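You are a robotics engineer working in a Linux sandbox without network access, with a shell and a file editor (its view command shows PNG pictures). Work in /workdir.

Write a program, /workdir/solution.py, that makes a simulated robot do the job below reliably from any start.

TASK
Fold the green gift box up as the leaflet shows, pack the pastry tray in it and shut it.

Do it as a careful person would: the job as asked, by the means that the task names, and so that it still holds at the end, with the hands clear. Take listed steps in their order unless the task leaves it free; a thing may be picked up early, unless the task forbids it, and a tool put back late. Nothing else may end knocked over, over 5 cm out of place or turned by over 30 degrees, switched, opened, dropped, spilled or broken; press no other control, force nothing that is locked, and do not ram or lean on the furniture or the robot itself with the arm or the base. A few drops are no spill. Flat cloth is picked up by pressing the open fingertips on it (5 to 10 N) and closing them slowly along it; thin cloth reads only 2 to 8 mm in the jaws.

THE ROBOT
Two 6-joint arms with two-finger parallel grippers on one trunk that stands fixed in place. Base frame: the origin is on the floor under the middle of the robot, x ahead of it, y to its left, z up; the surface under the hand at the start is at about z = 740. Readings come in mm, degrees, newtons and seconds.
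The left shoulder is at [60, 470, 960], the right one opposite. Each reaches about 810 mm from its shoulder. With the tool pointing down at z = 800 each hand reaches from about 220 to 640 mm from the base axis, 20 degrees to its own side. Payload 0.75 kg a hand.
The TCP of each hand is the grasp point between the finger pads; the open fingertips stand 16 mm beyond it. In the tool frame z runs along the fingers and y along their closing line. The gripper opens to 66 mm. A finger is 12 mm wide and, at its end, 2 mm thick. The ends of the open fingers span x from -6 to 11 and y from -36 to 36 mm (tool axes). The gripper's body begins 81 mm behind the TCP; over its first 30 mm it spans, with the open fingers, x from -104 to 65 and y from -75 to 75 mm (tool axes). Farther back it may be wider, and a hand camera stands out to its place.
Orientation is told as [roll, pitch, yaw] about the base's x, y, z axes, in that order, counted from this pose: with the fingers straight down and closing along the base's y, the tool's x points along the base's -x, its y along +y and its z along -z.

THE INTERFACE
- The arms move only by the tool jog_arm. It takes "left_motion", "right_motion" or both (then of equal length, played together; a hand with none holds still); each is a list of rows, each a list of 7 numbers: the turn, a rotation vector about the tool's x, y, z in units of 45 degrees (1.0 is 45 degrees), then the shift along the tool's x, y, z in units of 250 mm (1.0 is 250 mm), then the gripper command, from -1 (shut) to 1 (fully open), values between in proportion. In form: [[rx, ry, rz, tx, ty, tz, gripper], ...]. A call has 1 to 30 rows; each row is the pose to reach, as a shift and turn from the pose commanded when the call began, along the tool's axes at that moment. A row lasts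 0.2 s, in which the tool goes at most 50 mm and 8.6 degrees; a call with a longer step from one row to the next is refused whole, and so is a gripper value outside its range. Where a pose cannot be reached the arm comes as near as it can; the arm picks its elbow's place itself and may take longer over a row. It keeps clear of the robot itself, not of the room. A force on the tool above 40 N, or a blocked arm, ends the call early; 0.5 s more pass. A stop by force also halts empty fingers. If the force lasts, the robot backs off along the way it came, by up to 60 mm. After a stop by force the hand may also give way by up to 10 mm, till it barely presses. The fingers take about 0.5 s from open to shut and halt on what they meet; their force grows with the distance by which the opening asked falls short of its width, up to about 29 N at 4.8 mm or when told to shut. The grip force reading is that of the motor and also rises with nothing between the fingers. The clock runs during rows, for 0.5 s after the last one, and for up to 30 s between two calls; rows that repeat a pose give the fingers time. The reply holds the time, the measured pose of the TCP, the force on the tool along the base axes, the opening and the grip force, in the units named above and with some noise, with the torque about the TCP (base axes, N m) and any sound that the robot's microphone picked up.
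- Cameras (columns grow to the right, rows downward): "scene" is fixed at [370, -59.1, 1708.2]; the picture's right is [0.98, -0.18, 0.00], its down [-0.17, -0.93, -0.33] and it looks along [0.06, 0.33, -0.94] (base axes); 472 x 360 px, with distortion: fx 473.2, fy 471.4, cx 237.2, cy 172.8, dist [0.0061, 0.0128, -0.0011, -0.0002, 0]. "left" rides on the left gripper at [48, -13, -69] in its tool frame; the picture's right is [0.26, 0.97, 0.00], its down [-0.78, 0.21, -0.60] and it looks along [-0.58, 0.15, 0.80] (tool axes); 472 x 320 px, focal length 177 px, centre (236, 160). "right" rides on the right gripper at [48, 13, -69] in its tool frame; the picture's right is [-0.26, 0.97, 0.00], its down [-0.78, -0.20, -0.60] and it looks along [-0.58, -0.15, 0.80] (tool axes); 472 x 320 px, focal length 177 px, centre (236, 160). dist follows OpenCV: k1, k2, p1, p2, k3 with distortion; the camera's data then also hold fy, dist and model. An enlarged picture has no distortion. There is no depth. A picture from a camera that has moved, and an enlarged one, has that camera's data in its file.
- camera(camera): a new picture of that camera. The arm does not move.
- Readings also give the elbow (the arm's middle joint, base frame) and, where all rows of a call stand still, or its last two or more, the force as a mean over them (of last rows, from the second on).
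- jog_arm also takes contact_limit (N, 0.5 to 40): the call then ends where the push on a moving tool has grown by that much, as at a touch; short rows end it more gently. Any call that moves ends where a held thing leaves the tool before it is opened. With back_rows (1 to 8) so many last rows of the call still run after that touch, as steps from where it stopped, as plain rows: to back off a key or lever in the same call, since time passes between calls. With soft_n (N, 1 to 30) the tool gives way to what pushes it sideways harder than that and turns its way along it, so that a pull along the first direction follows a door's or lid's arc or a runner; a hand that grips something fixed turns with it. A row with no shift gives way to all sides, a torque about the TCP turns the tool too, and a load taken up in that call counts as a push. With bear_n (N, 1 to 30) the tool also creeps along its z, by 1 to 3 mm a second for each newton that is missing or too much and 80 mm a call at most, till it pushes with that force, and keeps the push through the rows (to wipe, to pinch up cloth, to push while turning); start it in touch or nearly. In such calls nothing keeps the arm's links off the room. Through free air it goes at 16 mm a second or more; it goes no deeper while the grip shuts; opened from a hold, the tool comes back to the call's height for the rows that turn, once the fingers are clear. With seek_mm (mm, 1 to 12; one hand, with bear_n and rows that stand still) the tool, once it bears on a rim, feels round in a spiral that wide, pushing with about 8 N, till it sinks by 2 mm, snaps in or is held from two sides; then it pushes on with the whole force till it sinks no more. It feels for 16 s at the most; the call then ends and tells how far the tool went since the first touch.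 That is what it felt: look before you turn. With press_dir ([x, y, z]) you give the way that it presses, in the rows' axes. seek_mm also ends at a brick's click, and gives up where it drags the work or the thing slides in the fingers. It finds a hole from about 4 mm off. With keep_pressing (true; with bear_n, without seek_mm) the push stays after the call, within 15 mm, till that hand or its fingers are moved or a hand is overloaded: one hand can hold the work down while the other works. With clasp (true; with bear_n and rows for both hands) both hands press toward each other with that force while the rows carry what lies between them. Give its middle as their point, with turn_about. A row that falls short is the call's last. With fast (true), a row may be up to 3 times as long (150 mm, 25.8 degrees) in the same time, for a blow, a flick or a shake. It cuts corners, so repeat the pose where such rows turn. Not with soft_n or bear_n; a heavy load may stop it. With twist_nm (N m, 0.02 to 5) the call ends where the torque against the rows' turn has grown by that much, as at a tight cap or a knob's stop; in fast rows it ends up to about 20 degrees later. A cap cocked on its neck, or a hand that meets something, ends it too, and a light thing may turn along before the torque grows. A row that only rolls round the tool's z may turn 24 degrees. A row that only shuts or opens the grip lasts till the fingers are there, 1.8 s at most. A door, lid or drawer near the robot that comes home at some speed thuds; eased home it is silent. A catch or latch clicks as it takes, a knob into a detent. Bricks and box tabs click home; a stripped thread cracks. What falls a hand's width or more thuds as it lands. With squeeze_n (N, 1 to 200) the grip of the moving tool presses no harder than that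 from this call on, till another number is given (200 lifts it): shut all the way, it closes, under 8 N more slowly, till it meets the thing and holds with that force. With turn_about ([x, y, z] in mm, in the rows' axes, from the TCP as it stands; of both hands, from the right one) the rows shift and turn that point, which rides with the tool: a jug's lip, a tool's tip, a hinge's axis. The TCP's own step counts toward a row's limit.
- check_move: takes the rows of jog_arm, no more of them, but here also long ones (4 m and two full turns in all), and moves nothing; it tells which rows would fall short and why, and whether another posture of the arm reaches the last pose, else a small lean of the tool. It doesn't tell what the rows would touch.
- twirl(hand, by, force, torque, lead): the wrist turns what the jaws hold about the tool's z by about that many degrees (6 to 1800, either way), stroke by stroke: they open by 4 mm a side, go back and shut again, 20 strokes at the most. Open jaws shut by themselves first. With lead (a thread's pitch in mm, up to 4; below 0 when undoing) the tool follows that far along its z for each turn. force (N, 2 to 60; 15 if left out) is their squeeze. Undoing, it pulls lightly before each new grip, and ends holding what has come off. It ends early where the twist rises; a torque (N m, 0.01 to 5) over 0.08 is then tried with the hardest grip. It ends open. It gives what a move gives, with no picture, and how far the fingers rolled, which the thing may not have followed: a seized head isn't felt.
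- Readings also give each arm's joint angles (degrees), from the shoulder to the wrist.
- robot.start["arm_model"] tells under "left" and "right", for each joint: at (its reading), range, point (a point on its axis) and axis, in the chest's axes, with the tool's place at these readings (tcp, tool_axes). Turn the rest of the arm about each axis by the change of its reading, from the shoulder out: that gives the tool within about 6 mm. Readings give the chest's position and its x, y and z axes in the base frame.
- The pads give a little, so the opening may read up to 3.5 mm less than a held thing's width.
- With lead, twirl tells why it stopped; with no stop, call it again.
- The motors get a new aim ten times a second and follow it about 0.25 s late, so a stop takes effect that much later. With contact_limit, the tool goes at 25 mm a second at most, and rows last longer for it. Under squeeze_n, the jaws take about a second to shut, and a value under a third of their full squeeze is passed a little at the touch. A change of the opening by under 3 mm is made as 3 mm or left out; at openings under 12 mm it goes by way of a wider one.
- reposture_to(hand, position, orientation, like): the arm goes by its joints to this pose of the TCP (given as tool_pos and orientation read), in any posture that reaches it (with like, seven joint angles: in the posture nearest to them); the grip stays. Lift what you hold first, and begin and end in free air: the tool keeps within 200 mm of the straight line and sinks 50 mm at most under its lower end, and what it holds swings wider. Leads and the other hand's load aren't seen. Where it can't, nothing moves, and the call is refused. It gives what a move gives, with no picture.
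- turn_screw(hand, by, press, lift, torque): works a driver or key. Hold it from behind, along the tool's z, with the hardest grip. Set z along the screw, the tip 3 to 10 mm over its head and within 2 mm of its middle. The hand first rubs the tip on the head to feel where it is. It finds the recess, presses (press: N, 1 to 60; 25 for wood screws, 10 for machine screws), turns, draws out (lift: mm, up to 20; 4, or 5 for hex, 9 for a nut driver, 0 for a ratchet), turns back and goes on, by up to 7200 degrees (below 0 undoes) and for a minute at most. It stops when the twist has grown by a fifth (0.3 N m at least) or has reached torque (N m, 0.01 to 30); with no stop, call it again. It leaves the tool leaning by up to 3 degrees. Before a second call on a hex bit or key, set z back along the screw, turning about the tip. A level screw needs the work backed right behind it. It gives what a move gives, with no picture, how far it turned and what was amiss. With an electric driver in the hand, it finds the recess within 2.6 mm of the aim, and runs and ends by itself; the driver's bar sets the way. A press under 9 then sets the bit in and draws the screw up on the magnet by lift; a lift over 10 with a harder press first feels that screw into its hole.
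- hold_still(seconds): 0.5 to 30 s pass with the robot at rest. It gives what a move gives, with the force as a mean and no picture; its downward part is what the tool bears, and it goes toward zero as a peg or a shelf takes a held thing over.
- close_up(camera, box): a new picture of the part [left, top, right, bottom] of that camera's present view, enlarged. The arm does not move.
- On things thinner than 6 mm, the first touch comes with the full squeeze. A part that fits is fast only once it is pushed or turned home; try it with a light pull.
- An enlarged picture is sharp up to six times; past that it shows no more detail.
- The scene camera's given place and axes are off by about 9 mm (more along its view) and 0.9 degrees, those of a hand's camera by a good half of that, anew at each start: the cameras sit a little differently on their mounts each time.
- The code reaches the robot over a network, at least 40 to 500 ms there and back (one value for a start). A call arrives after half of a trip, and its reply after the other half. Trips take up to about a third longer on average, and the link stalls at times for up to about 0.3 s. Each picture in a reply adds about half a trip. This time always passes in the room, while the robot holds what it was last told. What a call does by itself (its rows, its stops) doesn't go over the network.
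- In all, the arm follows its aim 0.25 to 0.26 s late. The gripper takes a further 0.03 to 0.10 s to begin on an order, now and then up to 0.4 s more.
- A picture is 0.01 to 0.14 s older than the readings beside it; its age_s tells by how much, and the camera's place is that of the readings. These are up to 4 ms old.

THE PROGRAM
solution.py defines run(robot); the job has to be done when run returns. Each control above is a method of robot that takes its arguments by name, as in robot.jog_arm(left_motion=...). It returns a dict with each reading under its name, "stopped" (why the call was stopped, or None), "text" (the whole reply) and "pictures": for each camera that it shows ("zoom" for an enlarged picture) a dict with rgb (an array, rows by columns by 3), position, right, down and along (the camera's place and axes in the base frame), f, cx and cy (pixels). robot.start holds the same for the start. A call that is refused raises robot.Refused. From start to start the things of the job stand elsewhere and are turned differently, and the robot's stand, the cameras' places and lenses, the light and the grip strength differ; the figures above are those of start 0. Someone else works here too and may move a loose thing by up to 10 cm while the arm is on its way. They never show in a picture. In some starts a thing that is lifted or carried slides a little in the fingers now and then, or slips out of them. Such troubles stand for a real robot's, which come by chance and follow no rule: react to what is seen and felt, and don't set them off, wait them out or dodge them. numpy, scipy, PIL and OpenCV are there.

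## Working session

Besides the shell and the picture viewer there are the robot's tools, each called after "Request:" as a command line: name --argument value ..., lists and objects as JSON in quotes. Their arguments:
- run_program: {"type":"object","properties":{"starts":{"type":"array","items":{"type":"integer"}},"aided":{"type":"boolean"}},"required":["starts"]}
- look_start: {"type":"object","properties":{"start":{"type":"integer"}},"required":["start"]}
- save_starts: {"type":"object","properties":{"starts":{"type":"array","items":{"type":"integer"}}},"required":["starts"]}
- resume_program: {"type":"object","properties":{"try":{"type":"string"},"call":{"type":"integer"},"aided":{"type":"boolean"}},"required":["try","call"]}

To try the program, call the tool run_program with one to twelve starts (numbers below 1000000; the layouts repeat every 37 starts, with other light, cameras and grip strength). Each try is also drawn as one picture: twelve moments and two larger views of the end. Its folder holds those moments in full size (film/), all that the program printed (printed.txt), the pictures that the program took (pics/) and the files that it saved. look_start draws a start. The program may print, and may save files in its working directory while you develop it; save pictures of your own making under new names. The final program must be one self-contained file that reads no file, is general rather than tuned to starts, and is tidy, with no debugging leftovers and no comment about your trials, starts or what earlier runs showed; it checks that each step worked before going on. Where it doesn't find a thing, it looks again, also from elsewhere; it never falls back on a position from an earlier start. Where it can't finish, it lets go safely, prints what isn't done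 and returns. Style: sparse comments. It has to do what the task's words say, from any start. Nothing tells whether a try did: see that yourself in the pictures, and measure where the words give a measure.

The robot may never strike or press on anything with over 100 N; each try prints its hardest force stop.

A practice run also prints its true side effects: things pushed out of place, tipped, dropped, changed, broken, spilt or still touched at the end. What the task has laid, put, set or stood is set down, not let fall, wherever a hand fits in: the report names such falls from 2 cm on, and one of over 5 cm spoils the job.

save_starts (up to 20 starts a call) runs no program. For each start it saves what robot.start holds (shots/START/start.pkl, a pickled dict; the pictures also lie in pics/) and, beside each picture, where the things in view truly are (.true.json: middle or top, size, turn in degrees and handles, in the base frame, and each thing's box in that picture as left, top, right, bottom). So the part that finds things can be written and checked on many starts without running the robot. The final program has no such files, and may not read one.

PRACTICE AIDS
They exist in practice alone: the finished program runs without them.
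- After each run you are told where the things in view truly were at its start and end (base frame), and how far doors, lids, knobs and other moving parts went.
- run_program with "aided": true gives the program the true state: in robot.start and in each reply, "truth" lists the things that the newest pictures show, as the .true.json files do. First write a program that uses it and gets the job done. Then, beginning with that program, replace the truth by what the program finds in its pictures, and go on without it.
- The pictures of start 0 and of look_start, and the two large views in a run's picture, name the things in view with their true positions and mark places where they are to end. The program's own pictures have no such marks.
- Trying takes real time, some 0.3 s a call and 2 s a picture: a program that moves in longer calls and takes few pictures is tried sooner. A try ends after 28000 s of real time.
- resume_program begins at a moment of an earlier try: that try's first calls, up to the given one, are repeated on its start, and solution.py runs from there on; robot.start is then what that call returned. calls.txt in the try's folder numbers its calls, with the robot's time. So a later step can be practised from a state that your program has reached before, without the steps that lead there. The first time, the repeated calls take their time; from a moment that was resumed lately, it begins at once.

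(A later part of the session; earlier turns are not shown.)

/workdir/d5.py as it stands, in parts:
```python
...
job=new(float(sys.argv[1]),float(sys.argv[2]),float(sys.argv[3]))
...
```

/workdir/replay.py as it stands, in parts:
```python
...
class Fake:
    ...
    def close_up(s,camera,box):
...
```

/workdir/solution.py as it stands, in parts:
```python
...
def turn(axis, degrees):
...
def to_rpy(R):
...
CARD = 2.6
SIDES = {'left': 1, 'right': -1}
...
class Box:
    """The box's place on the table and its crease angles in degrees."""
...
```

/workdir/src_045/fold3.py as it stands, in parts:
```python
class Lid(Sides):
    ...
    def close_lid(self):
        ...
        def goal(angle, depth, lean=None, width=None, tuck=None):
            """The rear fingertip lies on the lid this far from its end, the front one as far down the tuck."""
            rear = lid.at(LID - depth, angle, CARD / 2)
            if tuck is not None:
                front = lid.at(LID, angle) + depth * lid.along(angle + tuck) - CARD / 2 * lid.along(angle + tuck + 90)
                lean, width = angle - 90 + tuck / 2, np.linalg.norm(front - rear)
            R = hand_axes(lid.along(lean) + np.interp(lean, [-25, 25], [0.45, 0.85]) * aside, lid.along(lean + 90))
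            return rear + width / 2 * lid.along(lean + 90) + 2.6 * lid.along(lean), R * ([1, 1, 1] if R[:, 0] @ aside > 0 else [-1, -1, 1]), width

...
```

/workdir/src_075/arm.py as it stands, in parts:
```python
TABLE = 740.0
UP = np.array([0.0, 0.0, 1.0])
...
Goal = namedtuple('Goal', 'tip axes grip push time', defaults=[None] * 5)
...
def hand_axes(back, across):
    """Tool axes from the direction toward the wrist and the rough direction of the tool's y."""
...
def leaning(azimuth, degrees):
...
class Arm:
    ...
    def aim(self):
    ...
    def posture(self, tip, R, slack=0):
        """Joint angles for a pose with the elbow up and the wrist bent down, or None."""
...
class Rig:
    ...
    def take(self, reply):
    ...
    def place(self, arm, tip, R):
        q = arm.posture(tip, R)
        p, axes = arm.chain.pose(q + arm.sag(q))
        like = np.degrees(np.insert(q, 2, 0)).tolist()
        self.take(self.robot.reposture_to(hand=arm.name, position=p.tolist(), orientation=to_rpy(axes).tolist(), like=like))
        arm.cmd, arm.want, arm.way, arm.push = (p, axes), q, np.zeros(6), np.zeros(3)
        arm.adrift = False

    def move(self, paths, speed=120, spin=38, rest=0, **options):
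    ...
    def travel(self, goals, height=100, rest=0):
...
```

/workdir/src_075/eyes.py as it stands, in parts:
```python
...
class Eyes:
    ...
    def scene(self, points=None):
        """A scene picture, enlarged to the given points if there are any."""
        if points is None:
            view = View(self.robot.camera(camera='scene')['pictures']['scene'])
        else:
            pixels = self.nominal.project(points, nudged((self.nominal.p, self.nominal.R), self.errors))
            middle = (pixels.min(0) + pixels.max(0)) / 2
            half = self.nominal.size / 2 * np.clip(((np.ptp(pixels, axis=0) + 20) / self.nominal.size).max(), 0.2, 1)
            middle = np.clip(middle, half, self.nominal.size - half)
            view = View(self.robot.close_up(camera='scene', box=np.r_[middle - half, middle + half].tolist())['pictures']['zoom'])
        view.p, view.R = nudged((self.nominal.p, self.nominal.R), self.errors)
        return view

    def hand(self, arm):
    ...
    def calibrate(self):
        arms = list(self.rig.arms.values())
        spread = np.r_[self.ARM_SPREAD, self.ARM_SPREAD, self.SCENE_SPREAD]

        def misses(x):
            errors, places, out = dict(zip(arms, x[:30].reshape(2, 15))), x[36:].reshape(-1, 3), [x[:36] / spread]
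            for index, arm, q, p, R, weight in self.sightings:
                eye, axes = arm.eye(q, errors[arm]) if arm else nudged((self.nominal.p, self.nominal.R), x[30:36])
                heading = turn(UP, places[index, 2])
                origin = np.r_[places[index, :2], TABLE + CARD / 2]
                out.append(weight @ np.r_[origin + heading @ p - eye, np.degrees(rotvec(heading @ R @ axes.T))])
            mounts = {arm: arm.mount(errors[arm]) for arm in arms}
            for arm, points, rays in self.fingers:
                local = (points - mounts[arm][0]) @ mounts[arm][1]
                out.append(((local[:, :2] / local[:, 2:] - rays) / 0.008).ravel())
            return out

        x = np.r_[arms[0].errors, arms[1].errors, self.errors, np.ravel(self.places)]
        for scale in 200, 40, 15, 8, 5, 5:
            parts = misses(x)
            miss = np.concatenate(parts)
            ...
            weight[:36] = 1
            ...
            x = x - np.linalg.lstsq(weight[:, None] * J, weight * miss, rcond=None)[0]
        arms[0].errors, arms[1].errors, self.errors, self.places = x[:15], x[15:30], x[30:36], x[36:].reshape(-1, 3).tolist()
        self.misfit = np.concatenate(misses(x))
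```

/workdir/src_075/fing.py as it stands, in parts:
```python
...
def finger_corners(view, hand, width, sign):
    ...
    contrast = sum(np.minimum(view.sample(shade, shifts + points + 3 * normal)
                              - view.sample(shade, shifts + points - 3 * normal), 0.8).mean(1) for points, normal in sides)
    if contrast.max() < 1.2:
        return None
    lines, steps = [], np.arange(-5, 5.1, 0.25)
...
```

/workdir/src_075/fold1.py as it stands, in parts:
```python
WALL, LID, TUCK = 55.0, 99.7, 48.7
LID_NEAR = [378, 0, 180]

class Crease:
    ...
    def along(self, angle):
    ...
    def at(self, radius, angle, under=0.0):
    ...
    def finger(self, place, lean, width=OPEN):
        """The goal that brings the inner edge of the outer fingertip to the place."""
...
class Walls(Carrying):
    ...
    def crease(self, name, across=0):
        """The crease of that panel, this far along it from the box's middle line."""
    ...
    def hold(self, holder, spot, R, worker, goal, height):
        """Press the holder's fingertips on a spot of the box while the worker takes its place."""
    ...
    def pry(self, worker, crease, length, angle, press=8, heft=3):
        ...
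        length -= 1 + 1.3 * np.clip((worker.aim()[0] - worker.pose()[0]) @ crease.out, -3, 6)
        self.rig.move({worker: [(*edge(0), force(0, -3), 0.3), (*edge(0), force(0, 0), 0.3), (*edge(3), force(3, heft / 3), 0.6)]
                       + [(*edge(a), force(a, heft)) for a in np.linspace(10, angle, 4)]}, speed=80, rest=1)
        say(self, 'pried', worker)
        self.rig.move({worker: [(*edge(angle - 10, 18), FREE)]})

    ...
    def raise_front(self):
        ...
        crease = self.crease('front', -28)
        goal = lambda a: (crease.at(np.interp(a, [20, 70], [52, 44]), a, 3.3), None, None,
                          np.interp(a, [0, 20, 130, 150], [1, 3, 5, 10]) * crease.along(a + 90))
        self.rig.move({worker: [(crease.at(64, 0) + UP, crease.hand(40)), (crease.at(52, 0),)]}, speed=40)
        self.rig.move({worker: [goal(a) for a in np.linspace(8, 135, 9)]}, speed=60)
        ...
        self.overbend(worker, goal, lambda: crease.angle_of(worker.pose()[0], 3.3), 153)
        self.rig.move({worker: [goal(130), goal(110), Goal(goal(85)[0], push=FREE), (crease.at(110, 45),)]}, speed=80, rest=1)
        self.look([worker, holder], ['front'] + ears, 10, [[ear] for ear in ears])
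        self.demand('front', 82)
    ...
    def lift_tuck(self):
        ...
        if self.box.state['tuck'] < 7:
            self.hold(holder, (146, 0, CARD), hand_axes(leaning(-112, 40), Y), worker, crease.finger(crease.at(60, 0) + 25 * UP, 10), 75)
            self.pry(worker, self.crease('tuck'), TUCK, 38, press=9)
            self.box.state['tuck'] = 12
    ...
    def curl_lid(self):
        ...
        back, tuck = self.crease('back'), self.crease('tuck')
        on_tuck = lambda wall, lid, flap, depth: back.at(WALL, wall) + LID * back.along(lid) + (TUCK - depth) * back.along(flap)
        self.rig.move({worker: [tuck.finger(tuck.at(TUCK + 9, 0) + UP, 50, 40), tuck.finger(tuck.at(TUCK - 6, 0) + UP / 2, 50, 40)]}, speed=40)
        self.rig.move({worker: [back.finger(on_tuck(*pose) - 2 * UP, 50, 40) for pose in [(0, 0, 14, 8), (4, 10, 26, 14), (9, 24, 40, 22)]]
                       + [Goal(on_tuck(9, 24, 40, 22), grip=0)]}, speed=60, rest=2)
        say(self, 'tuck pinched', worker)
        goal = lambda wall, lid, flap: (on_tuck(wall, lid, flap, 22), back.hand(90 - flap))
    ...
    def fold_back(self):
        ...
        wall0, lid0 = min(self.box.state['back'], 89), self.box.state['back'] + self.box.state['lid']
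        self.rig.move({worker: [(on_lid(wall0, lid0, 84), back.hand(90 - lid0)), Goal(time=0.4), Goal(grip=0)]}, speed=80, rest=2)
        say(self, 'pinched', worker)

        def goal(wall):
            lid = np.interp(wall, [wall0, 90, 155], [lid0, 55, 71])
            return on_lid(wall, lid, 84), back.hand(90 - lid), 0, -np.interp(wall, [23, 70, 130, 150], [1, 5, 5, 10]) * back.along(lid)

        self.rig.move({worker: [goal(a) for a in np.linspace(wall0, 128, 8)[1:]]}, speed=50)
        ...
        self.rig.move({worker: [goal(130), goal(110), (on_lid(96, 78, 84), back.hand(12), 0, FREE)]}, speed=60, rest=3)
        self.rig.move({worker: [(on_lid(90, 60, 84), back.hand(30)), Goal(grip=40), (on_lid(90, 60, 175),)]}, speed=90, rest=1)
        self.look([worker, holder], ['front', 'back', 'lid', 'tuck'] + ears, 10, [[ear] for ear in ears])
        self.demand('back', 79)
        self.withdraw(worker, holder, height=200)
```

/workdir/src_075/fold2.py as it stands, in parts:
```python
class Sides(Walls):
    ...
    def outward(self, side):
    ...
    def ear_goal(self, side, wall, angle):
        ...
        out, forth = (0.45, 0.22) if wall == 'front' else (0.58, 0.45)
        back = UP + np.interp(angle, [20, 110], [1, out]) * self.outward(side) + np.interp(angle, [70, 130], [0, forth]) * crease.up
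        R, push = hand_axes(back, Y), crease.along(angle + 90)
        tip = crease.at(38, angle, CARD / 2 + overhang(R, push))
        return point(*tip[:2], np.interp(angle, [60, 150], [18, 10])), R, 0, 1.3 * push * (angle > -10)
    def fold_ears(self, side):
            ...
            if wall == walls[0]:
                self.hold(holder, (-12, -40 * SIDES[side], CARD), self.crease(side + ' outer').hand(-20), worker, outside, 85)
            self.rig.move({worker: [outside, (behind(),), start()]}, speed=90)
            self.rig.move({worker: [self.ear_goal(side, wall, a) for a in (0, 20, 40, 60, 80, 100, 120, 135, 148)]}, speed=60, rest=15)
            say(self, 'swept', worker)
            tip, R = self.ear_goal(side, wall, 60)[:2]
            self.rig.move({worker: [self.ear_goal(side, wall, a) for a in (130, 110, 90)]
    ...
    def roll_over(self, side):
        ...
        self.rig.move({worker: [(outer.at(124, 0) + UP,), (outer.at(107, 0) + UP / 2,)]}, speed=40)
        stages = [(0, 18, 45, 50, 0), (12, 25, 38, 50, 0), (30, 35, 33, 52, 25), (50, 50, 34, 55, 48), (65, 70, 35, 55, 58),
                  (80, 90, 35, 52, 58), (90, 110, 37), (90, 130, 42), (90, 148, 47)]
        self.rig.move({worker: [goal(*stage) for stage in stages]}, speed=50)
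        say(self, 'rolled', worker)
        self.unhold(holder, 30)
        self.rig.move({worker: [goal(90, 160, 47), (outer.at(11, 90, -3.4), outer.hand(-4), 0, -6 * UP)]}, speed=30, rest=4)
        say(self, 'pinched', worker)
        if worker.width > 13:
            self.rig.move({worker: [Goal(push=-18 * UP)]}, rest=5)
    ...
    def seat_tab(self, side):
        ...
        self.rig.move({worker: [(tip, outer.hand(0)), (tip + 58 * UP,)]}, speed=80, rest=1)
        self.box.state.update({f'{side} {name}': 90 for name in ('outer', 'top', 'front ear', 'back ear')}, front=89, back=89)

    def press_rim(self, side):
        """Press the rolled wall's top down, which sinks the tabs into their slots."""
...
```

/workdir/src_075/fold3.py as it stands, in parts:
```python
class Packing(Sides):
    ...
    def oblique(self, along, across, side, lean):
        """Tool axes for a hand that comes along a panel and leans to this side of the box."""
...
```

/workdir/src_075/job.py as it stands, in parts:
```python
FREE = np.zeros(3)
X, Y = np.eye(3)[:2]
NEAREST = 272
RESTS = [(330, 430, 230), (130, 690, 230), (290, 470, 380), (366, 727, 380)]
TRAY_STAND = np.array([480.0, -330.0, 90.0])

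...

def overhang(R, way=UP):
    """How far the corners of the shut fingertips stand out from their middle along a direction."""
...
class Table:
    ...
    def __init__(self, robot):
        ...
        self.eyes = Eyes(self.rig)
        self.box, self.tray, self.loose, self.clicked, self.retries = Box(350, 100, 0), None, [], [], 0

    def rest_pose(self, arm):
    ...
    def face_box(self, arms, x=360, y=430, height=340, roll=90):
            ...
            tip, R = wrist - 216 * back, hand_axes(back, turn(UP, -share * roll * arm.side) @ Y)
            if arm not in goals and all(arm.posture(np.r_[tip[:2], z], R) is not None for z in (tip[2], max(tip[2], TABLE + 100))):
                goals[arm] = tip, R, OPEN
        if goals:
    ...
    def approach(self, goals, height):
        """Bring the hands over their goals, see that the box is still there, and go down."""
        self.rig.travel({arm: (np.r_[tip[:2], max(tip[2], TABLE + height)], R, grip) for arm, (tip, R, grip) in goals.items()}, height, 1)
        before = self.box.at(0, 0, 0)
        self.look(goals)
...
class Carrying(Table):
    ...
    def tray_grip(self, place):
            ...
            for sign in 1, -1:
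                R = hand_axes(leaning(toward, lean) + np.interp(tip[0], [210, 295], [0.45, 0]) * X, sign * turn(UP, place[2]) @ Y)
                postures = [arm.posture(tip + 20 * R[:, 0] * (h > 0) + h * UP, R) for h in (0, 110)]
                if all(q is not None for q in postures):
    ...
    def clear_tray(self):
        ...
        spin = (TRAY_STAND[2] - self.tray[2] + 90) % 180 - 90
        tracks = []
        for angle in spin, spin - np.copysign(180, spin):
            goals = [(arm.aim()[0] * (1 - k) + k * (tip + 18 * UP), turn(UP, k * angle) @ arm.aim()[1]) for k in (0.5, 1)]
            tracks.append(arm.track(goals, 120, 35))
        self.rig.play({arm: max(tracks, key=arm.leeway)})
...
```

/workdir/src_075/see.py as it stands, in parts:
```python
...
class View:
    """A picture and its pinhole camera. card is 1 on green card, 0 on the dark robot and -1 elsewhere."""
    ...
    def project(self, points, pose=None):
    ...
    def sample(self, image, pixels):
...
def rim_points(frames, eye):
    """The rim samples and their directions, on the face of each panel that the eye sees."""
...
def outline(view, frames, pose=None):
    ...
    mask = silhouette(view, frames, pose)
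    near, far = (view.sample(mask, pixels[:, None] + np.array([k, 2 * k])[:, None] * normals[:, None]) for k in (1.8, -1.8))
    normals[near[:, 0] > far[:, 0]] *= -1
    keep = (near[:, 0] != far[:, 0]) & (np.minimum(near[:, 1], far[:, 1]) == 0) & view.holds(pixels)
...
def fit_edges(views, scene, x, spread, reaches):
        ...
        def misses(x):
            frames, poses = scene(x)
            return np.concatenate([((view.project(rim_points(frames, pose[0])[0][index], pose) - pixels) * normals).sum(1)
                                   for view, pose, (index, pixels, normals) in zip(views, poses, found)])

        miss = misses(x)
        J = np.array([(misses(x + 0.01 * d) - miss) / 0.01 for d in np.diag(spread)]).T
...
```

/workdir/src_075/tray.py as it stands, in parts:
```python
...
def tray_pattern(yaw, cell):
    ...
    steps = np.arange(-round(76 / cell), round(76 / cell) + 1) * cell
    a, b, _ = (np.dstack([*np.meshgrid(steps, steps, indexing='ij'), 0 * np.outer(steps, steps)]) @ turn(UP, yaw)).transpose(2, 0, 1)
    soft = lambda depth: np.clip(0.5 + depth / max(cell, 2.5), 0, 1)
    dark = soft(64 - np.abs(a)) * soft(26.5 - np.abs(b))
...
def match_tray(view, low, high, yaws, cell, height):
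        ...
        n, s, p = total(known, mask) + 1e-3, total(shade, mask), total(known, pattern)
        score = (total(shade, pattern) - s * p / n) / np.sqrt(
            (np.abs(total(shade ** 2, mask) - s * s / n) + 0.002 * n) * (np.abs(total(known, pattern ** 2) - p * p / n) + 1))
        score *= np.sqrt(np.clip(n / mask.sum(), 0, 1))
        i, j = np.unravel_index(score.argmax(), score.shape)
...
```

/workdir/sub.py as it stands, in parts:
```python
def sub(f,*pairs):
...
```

```bash
cd /workdir && cat src/fold3.py src/fold9.py src/final.py; cat src/dbg.py | cut -c1-200
```

```text
class Packing(Sides):
    """Putting the tray in, folding the lid's flaps and shutting it."""

    def tray_is_in(self):
        """Look down into the box: the tray has to hide its floor and none of its rim."""
        arm = self.right
        self.rig.travel({arm: (self.box.at(0, 50, 135), hand_axes(UP, self.box.axes()[:, 0]), OPEN)}, 200, 2)
        self.look([arm], ['lid', 'tuck'])
        view = self.eyes.hand(arm)
        self.withdraw(arm, height=200)
        card = lambda us, vs, height: view.sample(view.green, view.project([[self.box.at(u, v, height) for u in us] for v in vs])) > 0.1
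        floor = card(range(-12, 21, 4), range(-40, 41, 5), 22).mean()
        rim = min(card(range(-40, 41, 4), sign * np.array([81, 84, 87]), 57).any(0).mean() for sign in (1, -1))
        out('   floor %.2f rim %.2f' % (floor, rim))
        if floor > 0.4 or rim < 0.7:
            return False
        middle, yaw = self.box.place()[:2], self.box.state['yaw']
        self.tray = match_tray(view, middle - 18, middle + 18, [yaw + 90, yaw - 90], 1.0, TABLE + 17)[1]
        return True

    def carry_in(self):
        arm = self.right
        if self.retries:
            self.search_tray()
        self.face_box([self.left])
        self.pick_tray()
        start, (u, v, _) = arm.aim()[0], self.box.axes().T
        over = lambda aside, lift: (self.box.at(2, aside, self.grip_height + CARD + lift),
                                    hand_axes(UP, self.box.axes()[:, 0] * np.sign(u @ arm.aim()[1][:, 1])))
        way = [] if (start - over(0, 0)[0]) @ v > 185 else [(start + 55 * UP,), over(195, 70)]
        self.rig.move({arm: way + [over(195, 18)]}, rest=2)
        self.look([self.left], ['lid'])
        held, reach = arm.pose()[0], 40 if self.retries < 2 else 9
        place = find_tray(self.eyes.hand(arm), held[:2] - reach, held[:2] + reach, held[2] - self.grip_height + 14)
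        if arm.width < 47:
            raise Failed('the tray has left the fingers')
        slid = 0 if place is None else (place[:2] - held[:2]) @ v[:2]
        say(self, 'over box %.1f' % slid, arm)
        if self.retries < 2 and (place is None or abs(slid) > 15):
            raise Failed('the tray does not sit well in the fingers')
        self.rig.move({arm: [over(180, 70), over(-slid, 70), Goal(*over(-slid, 62), time=0.4), Goal(*over(-slid, 15), time=0.8)]})
        self.put_tray(over(-slid, 0)[0], 63)
        self.withdraw(self.left)

    def pack_tray(self):
        """Put the tray in the middle of the box, so that the lid's wings find room at its ends."""
        arm = self.right
        self.bring_box(LID_NEAR)
        if not (self.retries and self.tray_is_in()):
            self.carry_in()
        for _ in range(3):
            if not self.tray_is_in():
                raise Failed('the tray does not lie in the box')
            tip, (u, v, _) = point(*self.tray[:2], 15 + CARD), self.box.axes().T
            aside = (tip - self.box.at(0, 0, 0)) @ v
            say(self, 'aside %.1f' % aside, arm)
            if abs(aside) < 6:
                return
            self.rig.travel({arm: (tip + 70 * UP, hand_axes(UP, u), OPEN)}, 200)
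            self.grip_tray(tip)
            self.rig.move({arm: [(tip + 4 * UP,), (tip - aside * v + 4 * UP,)]}, speed=30)
            self.put_tray(tip - aside * v, 63)

    def oblique(self, along, across, side, lean):
        """Tool axes for a hand that comes along a panel and leans to this side of the box."""
        R = hand_axes(along + lean * self.outward(side), across)
        return R if R[:, 0] @ self.outward(side) > 0 else R * [-1, -1, 1]

    def wing_goal(self, side, angle):
        crease = self.crease(side + ' wing', 165)
        R = hand_axes(UP - SIDES[side] * Y + np.interp(angle, [0, 130], [-0.27, 0.15]) * X, Y)
        push = crease.along(angle + 90)
        return crease.at(36, angle, CARD / 2 + overhang(R, push)), R, 0, 1.5 * push * (angle > 0)

    def fold_wing(self, side):
        """One hand pinches the lid, the other sweeps the wing."""
        worker, holder = self.crew(side)
        name, other = side + ' wing', 'left' if side == 'right' else 'right'
        self.loosen([name])
        self.bring_box(LID_NEAR)

        def grip(angle, out=0):
            lid = self.crease('lid', -25 * SIDES[side])
            R = self.oblique(lid.along(angle), lid.along(angle + 90), other, 0.4)
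            return lid.at(86, angle) - out * R[:, 2], R

        self.approach({holder: (*grip(self.box.state['lid'], 85), 50)}, 200)
        rest = self.box.state['lid']
        self.rig.move({holder: [grip(rest), Goal(time=0.4), Goal(grip=0), Goal(time=0.4),
                                grip((rest - 15) / 2), grip(-15)]}, speed=70)
        self.box.state['lid'] = -15
        tip, R = self.wing_goal(side, -25)[:2]
        self.rig.travel({worker: (tip + 45 * self.outward(side) + 15 * UP, R, 0)}, 130, 1)
        self.look([worker], ['lid'], 4)
        self.rig.move({worker: [self.wing_goal(side, a) for a in (-25, 0, 20, 40, 60, 80, 100, 120, 135)]}, speed=60)
        crease = self.crease(name, 165)
        self.overbend(worker, lambda a: self.wing_goal(side, a), lambda: crease.angle_of(worker.pose()[0], 5), 149)
        tip, R = self.wing_goal(side, 60)[:2]
        self.rig.move({worker: [self.wing_goal(side, a) for a in (130, 110, 90)]
                       + [(tip, R, 0, FREE), (tip + 45 * self.outward(side) + 20 * UP,)]}, speed=80)
        self.rig.move({holder: [grip(-27), Goal(grip=50), grip(-27, 85)]}, speed=80)
        self.box.state.update({name: 92, 'lid': -30})
        self.withdraw(worker, holder, height=200)
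        self.look([], ['lid', 'tuck'], scans=[[name]])
        self.demand(name, 75)

    def hold_rim(self, goal, height=200):
        self.hold(self.left, (0, -86, 57), self.crease('right outer').hand(38), self.right, goal, height)

    def fold_tuck(self):
        worker, holder = self.right, self.left
        self.bring_box(LID_NEAR)

        def goal(angle, tuck, out=0):
            lid = self.crease('lid', -20)
            R = self.oblique(lid.along(angle + tuck), lid.along(angle + tuck + 90), 'left', np.interp(tuck, [0, 80], [0.45, 0.9]))
            return lid.at(LID, angle) + 25 * lid.along(angle + tuck) - out * R[:, 2], R

        lid, tuck = self.box.state['lid'], self.box.state['tuck']
        self.hold_rim((*goal(lid, tuck, 55), 40))
        self.rig.move({worker: [goal(lid, tuck), Goal(time=0.4), Goal(grip=0), Goal(time=0.4)]
                       + [goal(*pose) for pose in np.linspace((lid, tuck), (-32, 115), 7)]}, speed=60, rest=20)
        say(self, 'tuck bent', worker, holder)
        self.rig.move({worker: [goal(-30, 90), goal(-28, 70), Goal(grip=40), goal(-28, 70, 60)]}, speed=80, rest=1)
        self.box.state.update({'lid': -30, 'tuck': 65})
        self.look([worker, holder], ['lid', 'tuck'], 10)
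        self.demand('tuck', 50)
        self.unhold(holder)

    def open_lid(self):
        """Push a half-shut lid back by the edge of its tuck."""
        worker, holder = self.right, self.left
        rest, tuck = self.box.state['lid'], self.box.state['tuck']

        def goal(angle, ahead=0):
            lid = self.crease('lid', 10)
            R = self.oblique(lid.along(4), lid.along(94), 'left', np.interp(angle, [-40, 40], [0.5, 0.9]))
            return lid.at(LID, angle) + TUCK * lid.along(angle + tuck) + ahead * lid.up + 30 * R[:, 2], R, 0

        self.hold_rim(goal(rest, 16), 150)
        self.rig.move({worker: [goal(angle) for angle in np.linspace(rest, -55, 9)]}, speed=60, rest=20)
        say(self, 'opened', worker)
        self.rig.move({worker: [goal(-30), goal(-5, 10), (goal(-5, 25)[0] + 50 * UP,)]}, speed=60)
        self.unhold(holder)
        self.withdraw(worker, holder, height=240)
        self.box.state['lid'] = 0
        self.inspect()

    def shut_lid(self):
        """Bring the lid over with one finger while the other keeps the tuck bent till it is inside the front wall."""
        worker, holder = self.right, self.left
        if self.box.state['lid'] > 30 and self.box.state['tuck'] < 85:
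            self.open_lid()
        if self.box.state['lid'] < 30:
            self.bring_box(LID_NEAR)
            if self.box.state['tuck'] < 50:
                self.fold_tuck()

        def goal(angle, depth, lean=0, width=OPEN, tuck=None):
            lid, push = self.crease('lid'), 0
            rear = lid.at(LID - depth, angle, CARD / 2)
            if tuck:
                front = lid.at(LID, angle) + depth * lid.along(angle + tuck) - CARD / 2 * lid.along(angle + tuck + 90)
                lean, width, push = angle - 90 + tuck / 2, np.linalg.norm(front - rear), np.interp(tuck, [65, 110], [0, 3.5])
            R = self.oblique(lid.along(lean), lid.along(lean + 90), 'left', np.interp(lean, [-25, 25], [0.45, 0.85]))
            return rear + width / 2 * lid.along(lean + 90) + 2.6 * lid.along(lean), R, width, -push * lid.along(lean)

        rest = min(self.box.state['lid'], 25)
        tip, R = goal(rest - 6, 20, -15)[:2]
        self.hold_rim((tip - 85 * R[:, 2], R, OPEN))
        opening = [goal(a, 20, np.interp(a, [-30, 10], [-15, -25])) for a in np.linspace(rest - 6, 28, 5)]
        self.rig.move({worker: opening + [goal(32, 30, tuck=65), goal(36, 32, tuck=90)]}, speed=50)
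        for bend in 120, 128, 136:
            self.rig.move({worker: [goal(41, 33, tuck=bend), goal(50, 33, tuck=bend)]}, speed=50)
            say(self, 'half shut', worker)
            self.rig.move({worker: [goal(59, 32, tuck=bend), goal(68, 29, tuck=bend - 5)]}, speed=40)
            say(self, 'tuck in', worker)
            if worker.pose()[0][2] < worker.aim()[0][2] + 6:
                break
        else:
            self.rig.move({worker: [goal(41, 33, tuck=bend), goal(32, 30, tuck=65), opening[-1]]}, speed=50)
            raise Failed('the tuck does not go inside the front wall')
        self.rig.move({worker: [goal(70, 27, 0, 45), goal(80, 22, 0, 50), goal(90, 18, 0, 50), Goal(push=-8 * UP)]}, speed=40, rest=20)
        say(self, 'pressed', worker, holder)
        self.rig.move({worker: [Goal(push=FREE), (worker.aim()[0] + 60 * UP,)]}, speed=40)
        self.unhold(holder)
        self.withdraw(worker, holder)
        self.box.state.update({'lid': 88, 'tuck': 90})
        self.inspect()
        self.demand('lid', 81)
        self.demand('tuck', 78)
def persist(job, name, step):
    """Run a step till its checks pass; after a failure let go and look at everything anew."""
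    for job.retries in range(7):
        try:
            if job.retries:
                job.let_go()
                job.inspect()
            step()
            return True
        except (Failed, job.robot.Refused, ValueError) as trouble:
            print(f'Could not {name} yet: {trouble}')
            out('  ** FAILED', str(trouble)[:150])
    return False


def steps_of(job):
    steps = [('find the box', job.look_round), ('clear the tray away', job.clear_tray), ('lay the blank out', job.lay_out),
             ('raise the front wall', job.raise_front), ('raise the back wall', job.raise_back)]
    steps += [(f'fold the {side} ears', partial(job.fold_ears, side)) for side in ('right', 'left')]
    steps += [(f'lock the {side} wall', partial(job.lock_side, side)) for side in SIDES]
    steps += [('check the side walls', job.check_sides), ('pack the tray', job.pack_tray)]
    steps += [(f'fold the {side} wing', partial(job.fold_wing, side)) for side in SIDES]
    return steps + [('fold the tuck', job.fold_tuck), ('shut the lid', job.shut_lid)]
def run(robot):
    job = Packing(robot)
    steps = steps_of(job)
    while steps and persist(job, *steps[0]):
        steps.pop(0)
    if steps:
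        with suppress(Failed, robot.Refused):
            job.let_go()
        print('Not done:', ', '.join(name for name, _ in steps))
    else:
        print('The box is folded, packed and shut.')
import pickle, time, copy, traceback, base64, zlib
np.set_printoptions(precision=1, suppress=True, linewidth=220)
LOG = []
JOB = []
SHORT = {'left wall top': 'Lt', 'right wall top': 'Rt', 'right inner wall': 'Ri', 'right outer wall': 'Ro', 'left inner wall': 'Li', 'left outer wall': 'Lo',
         'right front ear': 'RFe', 'right back ear': 'RBe', 'left front ear': 'LFe', 'left back ear': 'LBe', 'front wall': 'F', 'back wall': 'B', 'lid': 'lid',
         'tuck flap': 'tuck', 'left lid wing': 'Lw', 'right lid wing': 'Rw'}
def truth(reply):
    return {t['name'].replace('green gift box ', ''): t for t in reply.get('truth') or []}
def tstr(reply):
    T = truth(reply)
    s = ''
    if 'green gift box' in T:
        b = T['green gift box']; s = 'box %d,%d,%d y%d t%d' % (*b['centre'], b['yaw'] + 90, b['tilt'])
    if 'pastry tray' in T:
        b = T['pastry tray']; s += ' tray %d,%d,%d y%d t%d' % (*b['centre'], b['yaw'], b['tilt'])
    return s + ' ' + ' '.join('%s=%.0f' % (v, T[k]['now']) for k, v in SHORT.items() if k in T and abs(T[k]['now']) > 0.5)
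PLAIN = (np.ndarray, list, tuple, dict, float, int, str, type(None), np.floating)
def snapshot(job):
    keep = lambda o, skip=(): copy.deepcopy({k: v for k, v in vars(o).items() if isinstance(v, PLAIN) and k not in skip})
    return dict(arms={a.name: keep(a) for a in (job.left, job.right)}, job=keep(job), box=job.box and dict(job.box.state),
                eyes=keep(job.eyes, ('sightings', 'fingers', 'misfit', 'views')))
def TRACE(rig, r):
    rig.reply = r
    LOG.append(dict(r={k: v for k, v in r.items() if k != 'pictures'}, state=snapshot(JOB[0])))
    extra = [l for l in r['text'].split('\n') if 'joints allow' not in l and not l.startswith(('left_', 'right_', 'time', 'chest', 'stop', 'camera', 'picture'))]
    if extra or r['stopped']: out('   !!', (r['stopped'] or '')[:90], [e.replace('approached as far as the arm can', '')[:150] for e in extra])
OUT = open('log.txt', 'w')
def out(*a):
    print(*a, file=OUT); OUT.flush()
def bstr(box):
    s = box.state
    short = lambda k: SHORT.get(k.replace('top', 'inner') + ' wall') or SHORT.get(k) or SHORT.get(k + ' flap') or SHORT.get(k.replace('wing', 'lid wing')) or k
    return 'est %.1f,%.1f y%.1f ' % (s['x'], s['y'], s['yaw']) + ' '.join('%s=%.0f' % (short(k), v) for k, v in s.items() if k not in ('x', 'y', 'z', 'yaw') and abs(v) > 0.5)
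def say(job, label, *arms):
    rig = job.rig
    if LOG: LOG[-1]['state'] = snapshot(job)
    loc = lambda p: (p - job.box.at(0, 0, 0)) @ job.box.axes()
    out('%5.1f %s' % (rig.reply['time'], label), *['%s%s e%s F%s w%.0f' % (a.name[0], loc(a.pose()[0]), loc(a.pose()[0]) - loc(a.aim()[0]), (np.array(rig.reply[a.name + '_wrist_force']) @ job.box.axes
        '|', tstr(rig.reply) if arms else tstr(rig.reply) + ' | ' + bstr(job.box))
def begin(robot):
    st = pickle.loads(zlib.decompress(base64.b64decode(STATE))) if 'STATE' in globals() else None
    if st:
        for k, v in {**st['start'], **st['r']}.items(): robot.start.setdefault(k, v)
        robot.start['arm_model'] = st['start']['arm_model']
        robot.start['pictures'] = {k: dict(st['scene'], rgb=np.zeros((360, 472, 3), np.uint8)) for k in ('scene', 'left', 'right')}
    job = Packing(robot); JOB.append(job); job.rig.reply = robot.start
    if st:
        s = st['state']
        for a in (job.left, job.right): vars(a).update(s['arms'][a.name])
        vars(job).update(s['job']); vars(job.eyes).update(s['eyes'])
        job.box = Box(0, 0, 0); job.box.state.update({k: v for k, v in s['box'].items() if k in job.box.state})
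    return job
VIEWS = []
def keep_views(job, views, names, spread, scans):
    VIEWS.append(dict(t=job.rig.reply['time'], names=names, spread=spread, scans=scans, loose=list(job.loose), state=dict(job.box.state), truth=truth(job.rig.reply),
                      views=[dict(rgb=v.rgb.astype(np.uint8), position=v.p, right=v.R[:, 0], down=v.R[:, 1], along=v.R[:, 2], f=v.f[0], fy=v.f[1], cx=v.c[0], cy=v.c[1]) for v in views]))
def chain(job, first=0, last=99):
    for k, (name, step) in enumerate(steps_of(job)):
        if first <= k <= last:
            out('## %d %s  t=%.0f' % (k, name, job.rig.reply['time']))
            if not persist(job, name, step):
                out('GAVE UP'); job.let_go(); return
    out('DONE')
def run(robot):
    job = begin(robot)
    try:
        script(job)
    except Exception:
        out(traceback.format_exc()[-900:])
    finally:
        pickle.dump(VIEWS, open('views.pkl', 'wb'))
        scene = {k: v for k, v in robot.start['pictures']['scene'].items() if k != 'rgb'}
        pickle.dump(dict(start={k: v for k, v in robot.start.items() if k not in ('pictures', 'truth')}, scene=scene, log=LOG), open('log.pkl', 'wb'))
```

```bash
cd /workdir && cat > /tmp/ed.py <<'EOF'
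import sys; sys.path.insert(0,'/workdir')
from sub import sub
sub('src/arm.py',
("""        like = np.degrees(np.insert(q, 2, 0)).tolist()
        self.take(self.robot.reposture_to(hand=arm.name, position=p.tolist(), orientation=to_rpy(axes).tolist(), like=like))
""","""        self.take(self.robot.reposture_to(hand=arm.name, position=p.tolist(), orientation=to_rpy(axes).tolist(),
                                          like=np.degrees(np.insert(q, 2, 0)).tolist()))
"""))
sub('src/eyes.py',
("""            view = View(self.robot.close_up(camera='scene', box=np.r_[middle - half, middle + half].tolist())['pictures']['zoom'])
""","""            part = np.r_[middle - half, middle + half].tolist()
            view = View(self.robot.close_up(camera='scene', box=part)['pictures']['zoom'])
"""),
("""        arms[0].errors, arms[1].errors, self.errors, self.places = x[:15], x[15:30], x[30:36], x[36:].reshape(-1, 3).tolist()
""","""        arms[0].errors, arms[1].errors, self.errors = x[:15], x[15:30], x[30:36]
        self.places = x[36:].reshape(-1, 3).tolist()
"""))
sub('src/fing.py',
("""                              - view.sample(shade, shifts + points - 3 * normal), 0.8).mean(1) for points, normal in sides)
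""","""                              - view.sample(shade, shifts + points - 3 * normal), 0.8).mean(1)
                   for points, normal in sides)
"""))
sub('src/see.py',
("""    near, far = (view.sample(mask, pixels[:, None] + np.array([k, 2 * k])[:, None] * normals[:, None]) for k in (1.8, -1.8))
""","""    near, far = (view.sample(mask, pixels[:, None] + np.array([[k], [2 * k]]) * normals[:, None]) for k in (1.8, -1.8))
"""),
("""            return np.concatenate([((view.project(rim_points(frames, pose[0])[0][index], pose) - pixels) * normals).sum(1)
                                   for view, pose, (index, pixels, normals) in zip(views, poses, found)])
""","""            return np.concatenate([
                ((view.project(rim_points(frames, pose[0])[0][index], pose) - pixels) * normals).sum(1)
                for view, pose, (index, pixels, normals) in zip(views, poses, found)])
"""))
sub('src/tray.py',
("""    a, b, _ = (np.dstack([*np.meshgrid(steps, steps, indexing='ij'), 0 * np.outer(steps, steps)]) @ turn(UP, yaw)).transpose(2, 0, 1)
""","""    a, b = (np.dstack(np.meshgrid(steps, steps, indexing='ij')) @ turn(UP, yaw)[:2, :2]).transpose(2, 0, 1)
"""),
("""        score = (total(shade, pattern) - s * p / n) / np.sqrt(
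            (np.abs(total(shade ** 2, mask) - s * s / n) + 0.002 * n) * (np.abs(total(known, pattern ** 2) - p * p / n) + 1))
""","""        shade_spread = np.abs(total(shade ** 2, mask) - s * s / n) + 0.002 * n
        pattern_spread = np.abs(total(known, pattern ** 2) - p * p / n) + 1
        score = (total(shade, pattern) - s * p / n) / np.sqrt(shade_spread * pattern_spread)
"""))
sub('src/job.py',
("""NEAREST = 272
""","""NEAREST = 272
BETWEEN_HANDS = [378, 0]
"""),
("""        self.box, self.tray, self.loose, self.clicked, self.retries = Box(350, 100, 0), None, [], [], 0
""","""        self.box, self.tray, self.loose, self.clicked, self.retries = Box(*BETWEEN_HANDS, 0), None, [], [], 0
"""),
("""            if arm not in goals and all(arm.posture(np.r_[tip[:2], z], R) is not None for z in (tip[2], max(tip[2], TABLE + 100))):
""","""            if arm not in goals and all(arm.posture(place, R) is not None for place in (tip, raised(tip, 100))):
"""),
("""        self.rig.travel({arm: (np.r_[tip[:2], max(tip[2], TABLE + height)], R, grip) for arm, (tip, R, grip) in goals.items()}, height, 1)
""","""        self.rig.travel({arm: (raised(tip, height), R, grip) for arm, (tip, R, grip) in goals.items()}, height, 1)
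"""),
("""def overhang(R, way=UP):""","""def raised(tip, height):
    return np.r_[tip[:2], max(tip[2], TABLE + height)]


def overhang(R, way=UP):"""),
("""                R = hand_axes(leaning(toward, lean) + np.interp(tip[0], [210, 295], [0.45, 0]) * X, sign * turn(UP, place[2]) @ Y)
""","""                back = leaning(toward, lean) + np.interp(tip[0], [210, 295], [0.45, 0]) * X
                R = hand_axes(back, sign * turn(UP, place[2]) @ Y)
"""),
("""        tracks = []
        for angle in spin, spin - np.copysign(180, spin):
            goals = [(arm.aim()[0] * (1 - k) + k * (tip + 18 * UP), turn(UP, k * angle) @ arm.aim()[1]) for k in (0.5, 1)]
""","""        (start, R), tracks = arm.aim(), []
        for angle in spin, spin - np.copysign(180, spin):
            goals = [(start * (1 - k) + k * (tip + 18 * UP), turn(UP, k * angle) @ R) for k in (0.5, 1)]
"""))
sub('src/fold1.py',
("LID_NEAR = [378, 0, 180]","LID_NEAR = [*BETWEEN_HANDS, 180]"),
("""        self.rig.move({worker: [(*edge(0), force(0, -3), 0.3), (*edge(0), force(0, 0), 0.3), (*edge(3), force(3, heft / 3), 0.6)]
                       + [(*edge(a), force(a, heft)) for a in np.linspace(10, angle, 4)]}, speed=80, rest=1)
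""","""        onset = [(*edge(0), force(0, -3), 0.3), (*edge(0), force(0, 0), 0.3), (*edge(3), force(3, heft / 3), 0.6)]
        rise = [(*edge(a), force(a, heft)) for a in np.linspace(10, angle, 4)]
        self.rig.move({worker: onset + rise}, speed=80, rest=1)
"""),
("""        goal = lambda a: (crease.at(np.interp(a, [20, 70], [52, 44]), a, 3.3), None, None,
                          np.interp(a, [0, 20, 130, 150], [1, 3, 5, 10]) * crease.along(a + 90))
""","""        goal = lambda a: Goal(crease.at(np.interp(a, [20, 70], [52, 44]), a, 3.3),
                              push=np.interp(a, [0, 20, 130, 150], [1, 3, 5, 10]) * crease.along(a + 90))
"""),
("""        self.rig.move({worker: [goal(130), goal(110), Goal(goal(85)[0], push=FREE), (crease.at(110, 45),)]}, speed=80, rest=1)
""","""        self.rig.move({worker: [goal(130), goal(110), Goal(goal(85).tip, push=FREE), (crease.at(110, 45),)]},
                      speed=80, rest=1)
"""),
("""            self.hold(holder, (146, 0, CARD), hand_axes(leaning(-112, 40), Y), worker, crease.finger(crease.at(60, 0) + 25 * UP, 10), 75)
""","""            ready = crease.finger(crease.at(60, 0) + 25 * UP, 10)
            self.hold(holder, (146, 0, CARD), hand_axes(leaning(-112, 40), Y), worker, ready, 75)
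"""),
("""        on_tuck = lambda wall, lid, flap, depth: back.at(WALL, wall) + LID * back.along(lid) + (TUCK - depth) * back.along(flap)
        self.rig.move({worker: [tuck.finger(tuck.at(TUCK + 9, 0) + UP, 50, 40), tuck.finger(tuck.at(TUCK - 6, 0) + UP / 2, 50, 40)]}, speed=40)
        self.rig.move({worker: [back.finger(on_tuck(*pose) - 2 * UP, 50, 40) for pose in [(0, 0, 14, 8), (4, 10, 26, 14), (9, 24, 40, 22)]]
                       + [Goal(on_tuck(9, 24, 40, 22), grip=0)]}, speed=60, rest=2)
""","""
        def on_tuck(wall, lid, flap, depth):
            return back.at(WALL, wall) + LID * back.along(lid) + (TUCK - depth) * back.along(flap)

        self.rig.move({worker: [tuck.finger(tuck.at(TUCK + 9, 0) + UP, 50, 40),
                                tuck.finger(tuck.at(TUCK - 6, 0) + UP / 2, 50, 40)]}, speed=40)
        places = [on_tuck(0, 0, 14, 8), on_tuck(4, 10, 26, 14), on_tuck(9, 24, 40, 22)]
        self.rig.move({worker: [back.finger(place - 2 * UP, 50, 40) for place in places] + [Goal(places[-1], grip=0)]},
                      speed=60, rest=2)
"""),
("""        self.rig.move({worker: [(on_lid(wall0, lid0, 84), back.hand(90 - lid0)), Goal(time=0.4), Goal(grip=0)]}, speed=80, rest=2)
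""","""        self.rig.move({worker: [(on_lid(wall0, lid0, 84), back.hand(90 - lid0)), Goal(time=0.4), Goal(grip=0)]},
                      speed=80, rest=2)
"""),
("""            return on_lid(wall, lid, 84), back.hand(90 - lid), 0, -np.interp(wall, [23, 70, 130, 150], [1, 5, 5, 10]) * back.along(lid)
""","""            push = np.interp(wall, [23, 70, 130, 150], [1, 5, 5, 10])
            return on_lid(wall, lid, 84), back.hand(90 - lid), 0, -push * back.along(lid)
"""),
("""        self.rig.move({worker: [(on_lid(90, 60, 84), back.hand(30)), Goal(grip=40), (on_lid(90, 60, 175),)]}, speed=90, rest=1)
""","""        self.rig.move({worker: [(on_lid(90, 60, 84), back.hand(30)), Goal(grip=40), (on_lid(90, 60, 175),)]},
                      speed=90, rest=1)
"""))
sub('src/fold2.py',
("""        back = UP + np.interp(angle, [20, 110], [1, out]) * self.outward(side) + np.interp(angle, [70, 130], [0, forth]) * crease.up
        R, push = hand_axes(back, Y), crease.along(angle + 90)
""","""        out, forth = np.interp(angle, [20, 110], [1, out]), np.interp(angle, [70, 130], [0, forth])
        R, push = hand_axes(UP + out * self.outward(side) + forth * crease.up, Y), crease.along(angle + 90)
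"""),
("""                self.hold(holder, (-12, -40 * SIDES[side], CARD), self.crease(side + ' outer').hand(-20), worker, outside, 85)
""","""                spot = -12, -40 * SIDES[side], CARD
                self.hold(holder, spot, self.crease(side + ' outer').hand(-20), worker, outside, 85)
"""),
("""            self.rig.move({worker: [self.ear_goal(side, wall, a) for a in (0, 20, 40, 60, 80, 100, 120, 135, 148)]}, speed=60, rest=15)
""","""            self.rig.move({worker: [self.ear_goal(side, wall, a) for a in (0, 20, 40, 60, 80, 100, 120, 135, 148)]},
                          speed=60, rest=15)
"""),
("""        stages = [(0, 18, 45, 50, 0), (12, 25, 38, 50, 0), (30, 35, 33, 52, 25), (50, 50, 34, 55, 48), (65, 70, 35, 55, 58),
                  (80, 90, 35, 52, 58), (90, 110, 37), (90, 130, 42), (90, 148, 47)]
""","""        stages = [(0, 18, 45, 50, 0), (12, 25, 38, 50, 0), (30, 35, 33, 52, 25), (50, 50, 34, 55, 48),
                  (65, 70, 35, 55, 58), (80, 90, 35, 52, 58), (90, 110, 37), (90, 130, 42), (90, 148, 47)]
"""),
("""        self.rig.move({worker: [goal(90, 160, 47), (outer.at(11, 90, -3.4), outer.hand(-4), 0, -6 * UP)]}, speed=30, rest=4)
""","""        self.rig.move({worker: [goal(90, 160, 47), (outer.at(11, 90, -3.4), outer.hand(-4), 0, -6 * UP)]},
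                      speed=30, rest=4)
"""),
("""        self.box.state.update({f'{side} {name}': 90 for name in ('outer', 'top', 'front ear', 'back ear')}, front=89, back=89)
""","""        self.box.state.update({f'{side} {name}': 90 for name in ('outer', 'top', 'front ear', 'back ear')},
                              front=89, back=89)
"""))
sub('src/fold3.py',
("""        card = lambda us, vs, height: view.sample(view.green, view.project([[self.box.at(u, v, height) for u in us] for v in vs])) > 0.1
""","""
        def card(us, vs, height):
            return view.sample(view.green, view.project([[self.box.at(u, v, height) for u in us] for v in vs])) > 0.1

"""),
("""        self.rig.move({arm: [over(180, 70), over(-slid, 70), Goal(*over(-slid, 62), time=0.4), Goal(*over(-slid, 15), time=0.8)]})
""","""        self.rig.move({arm: [over(180, 70), over(-slid, 70),
                             Goal(*over(-slid, 62), time=0.4), Goal(*over(-slid, 15), time=0.8)]})
"""),
("""            lid = self.crease('lid', -20)
            R = self.oblique(lid.along(angle + tuck), lid.along(angle + tuck + 90), 'left', np.interp(tuck, [0, 80], [0.45, 0.9]))
""","""            lid, lean = self.crease('lid', -20), np.interp(tuck, [0, 80], [0.45, 0.9])
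            R = self.oblique(lid.along(angle + tuck), lid.along(angle + tuck + 90), 'left', lean)
"""),
("""                lean, width, push = angle - 90 + tuck / 2, np.linalg.norm(front - rear), np.interp(tuck, [65, 110], [0, 3.5])
""","""                lean, width = angle - 90 + tuck / 2, np.linalg.norm(front - rear)
                push = np.interp(tuck, [65, 110], [0, 3.5])
"""),
("""        self.rig.move({worker: [goal(70, 27, 0, 45), goal(80, 22, 0, 50), goal(90, 18, 0, 50), Goal(push=-8 * UP)]}, speed=40, rest=20)
""","""        self.rig.move({worker: [goal(70, 27, 0, 45), goal(80, 22, 0, 50), goal(90, 18, 0, 50), Goal(push=-8 * UP)]},
                      speed=40, rest=20)
"""))
sub('src/fold9.py',
("""    steps = [('find the box', job.look_round), ('clear the tray away', job.clear_tray), ('lay the blank out', job.lay_out),
             ('raise the front wall', job.raise_front), ('raise the back wall', job.raise_back)]
""","""    steps = [('find the box', job.look_round), ('clear the tray away', job.clear_tray),
             ('lay the blank out', job.lay_out), ('raise the front wall', job.raise_front),
             ('raise the back wall', job.raise_back)]
"""))
EOF
python3 /tmp/ed.py && ./mk.sh e && python3 d5.py 360 0 90 > d5_after.txt; diff d5_before.txt d5_after.txt && echo same; wc -l d5_after.txt; python3 mkfinal.py; grep -nE '.{121,}' solution.py
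```

```text
same
51 d5_after.txt
undefined set()
unused attrs set()
1688 lines; longest 120 ; over 130: 0
```

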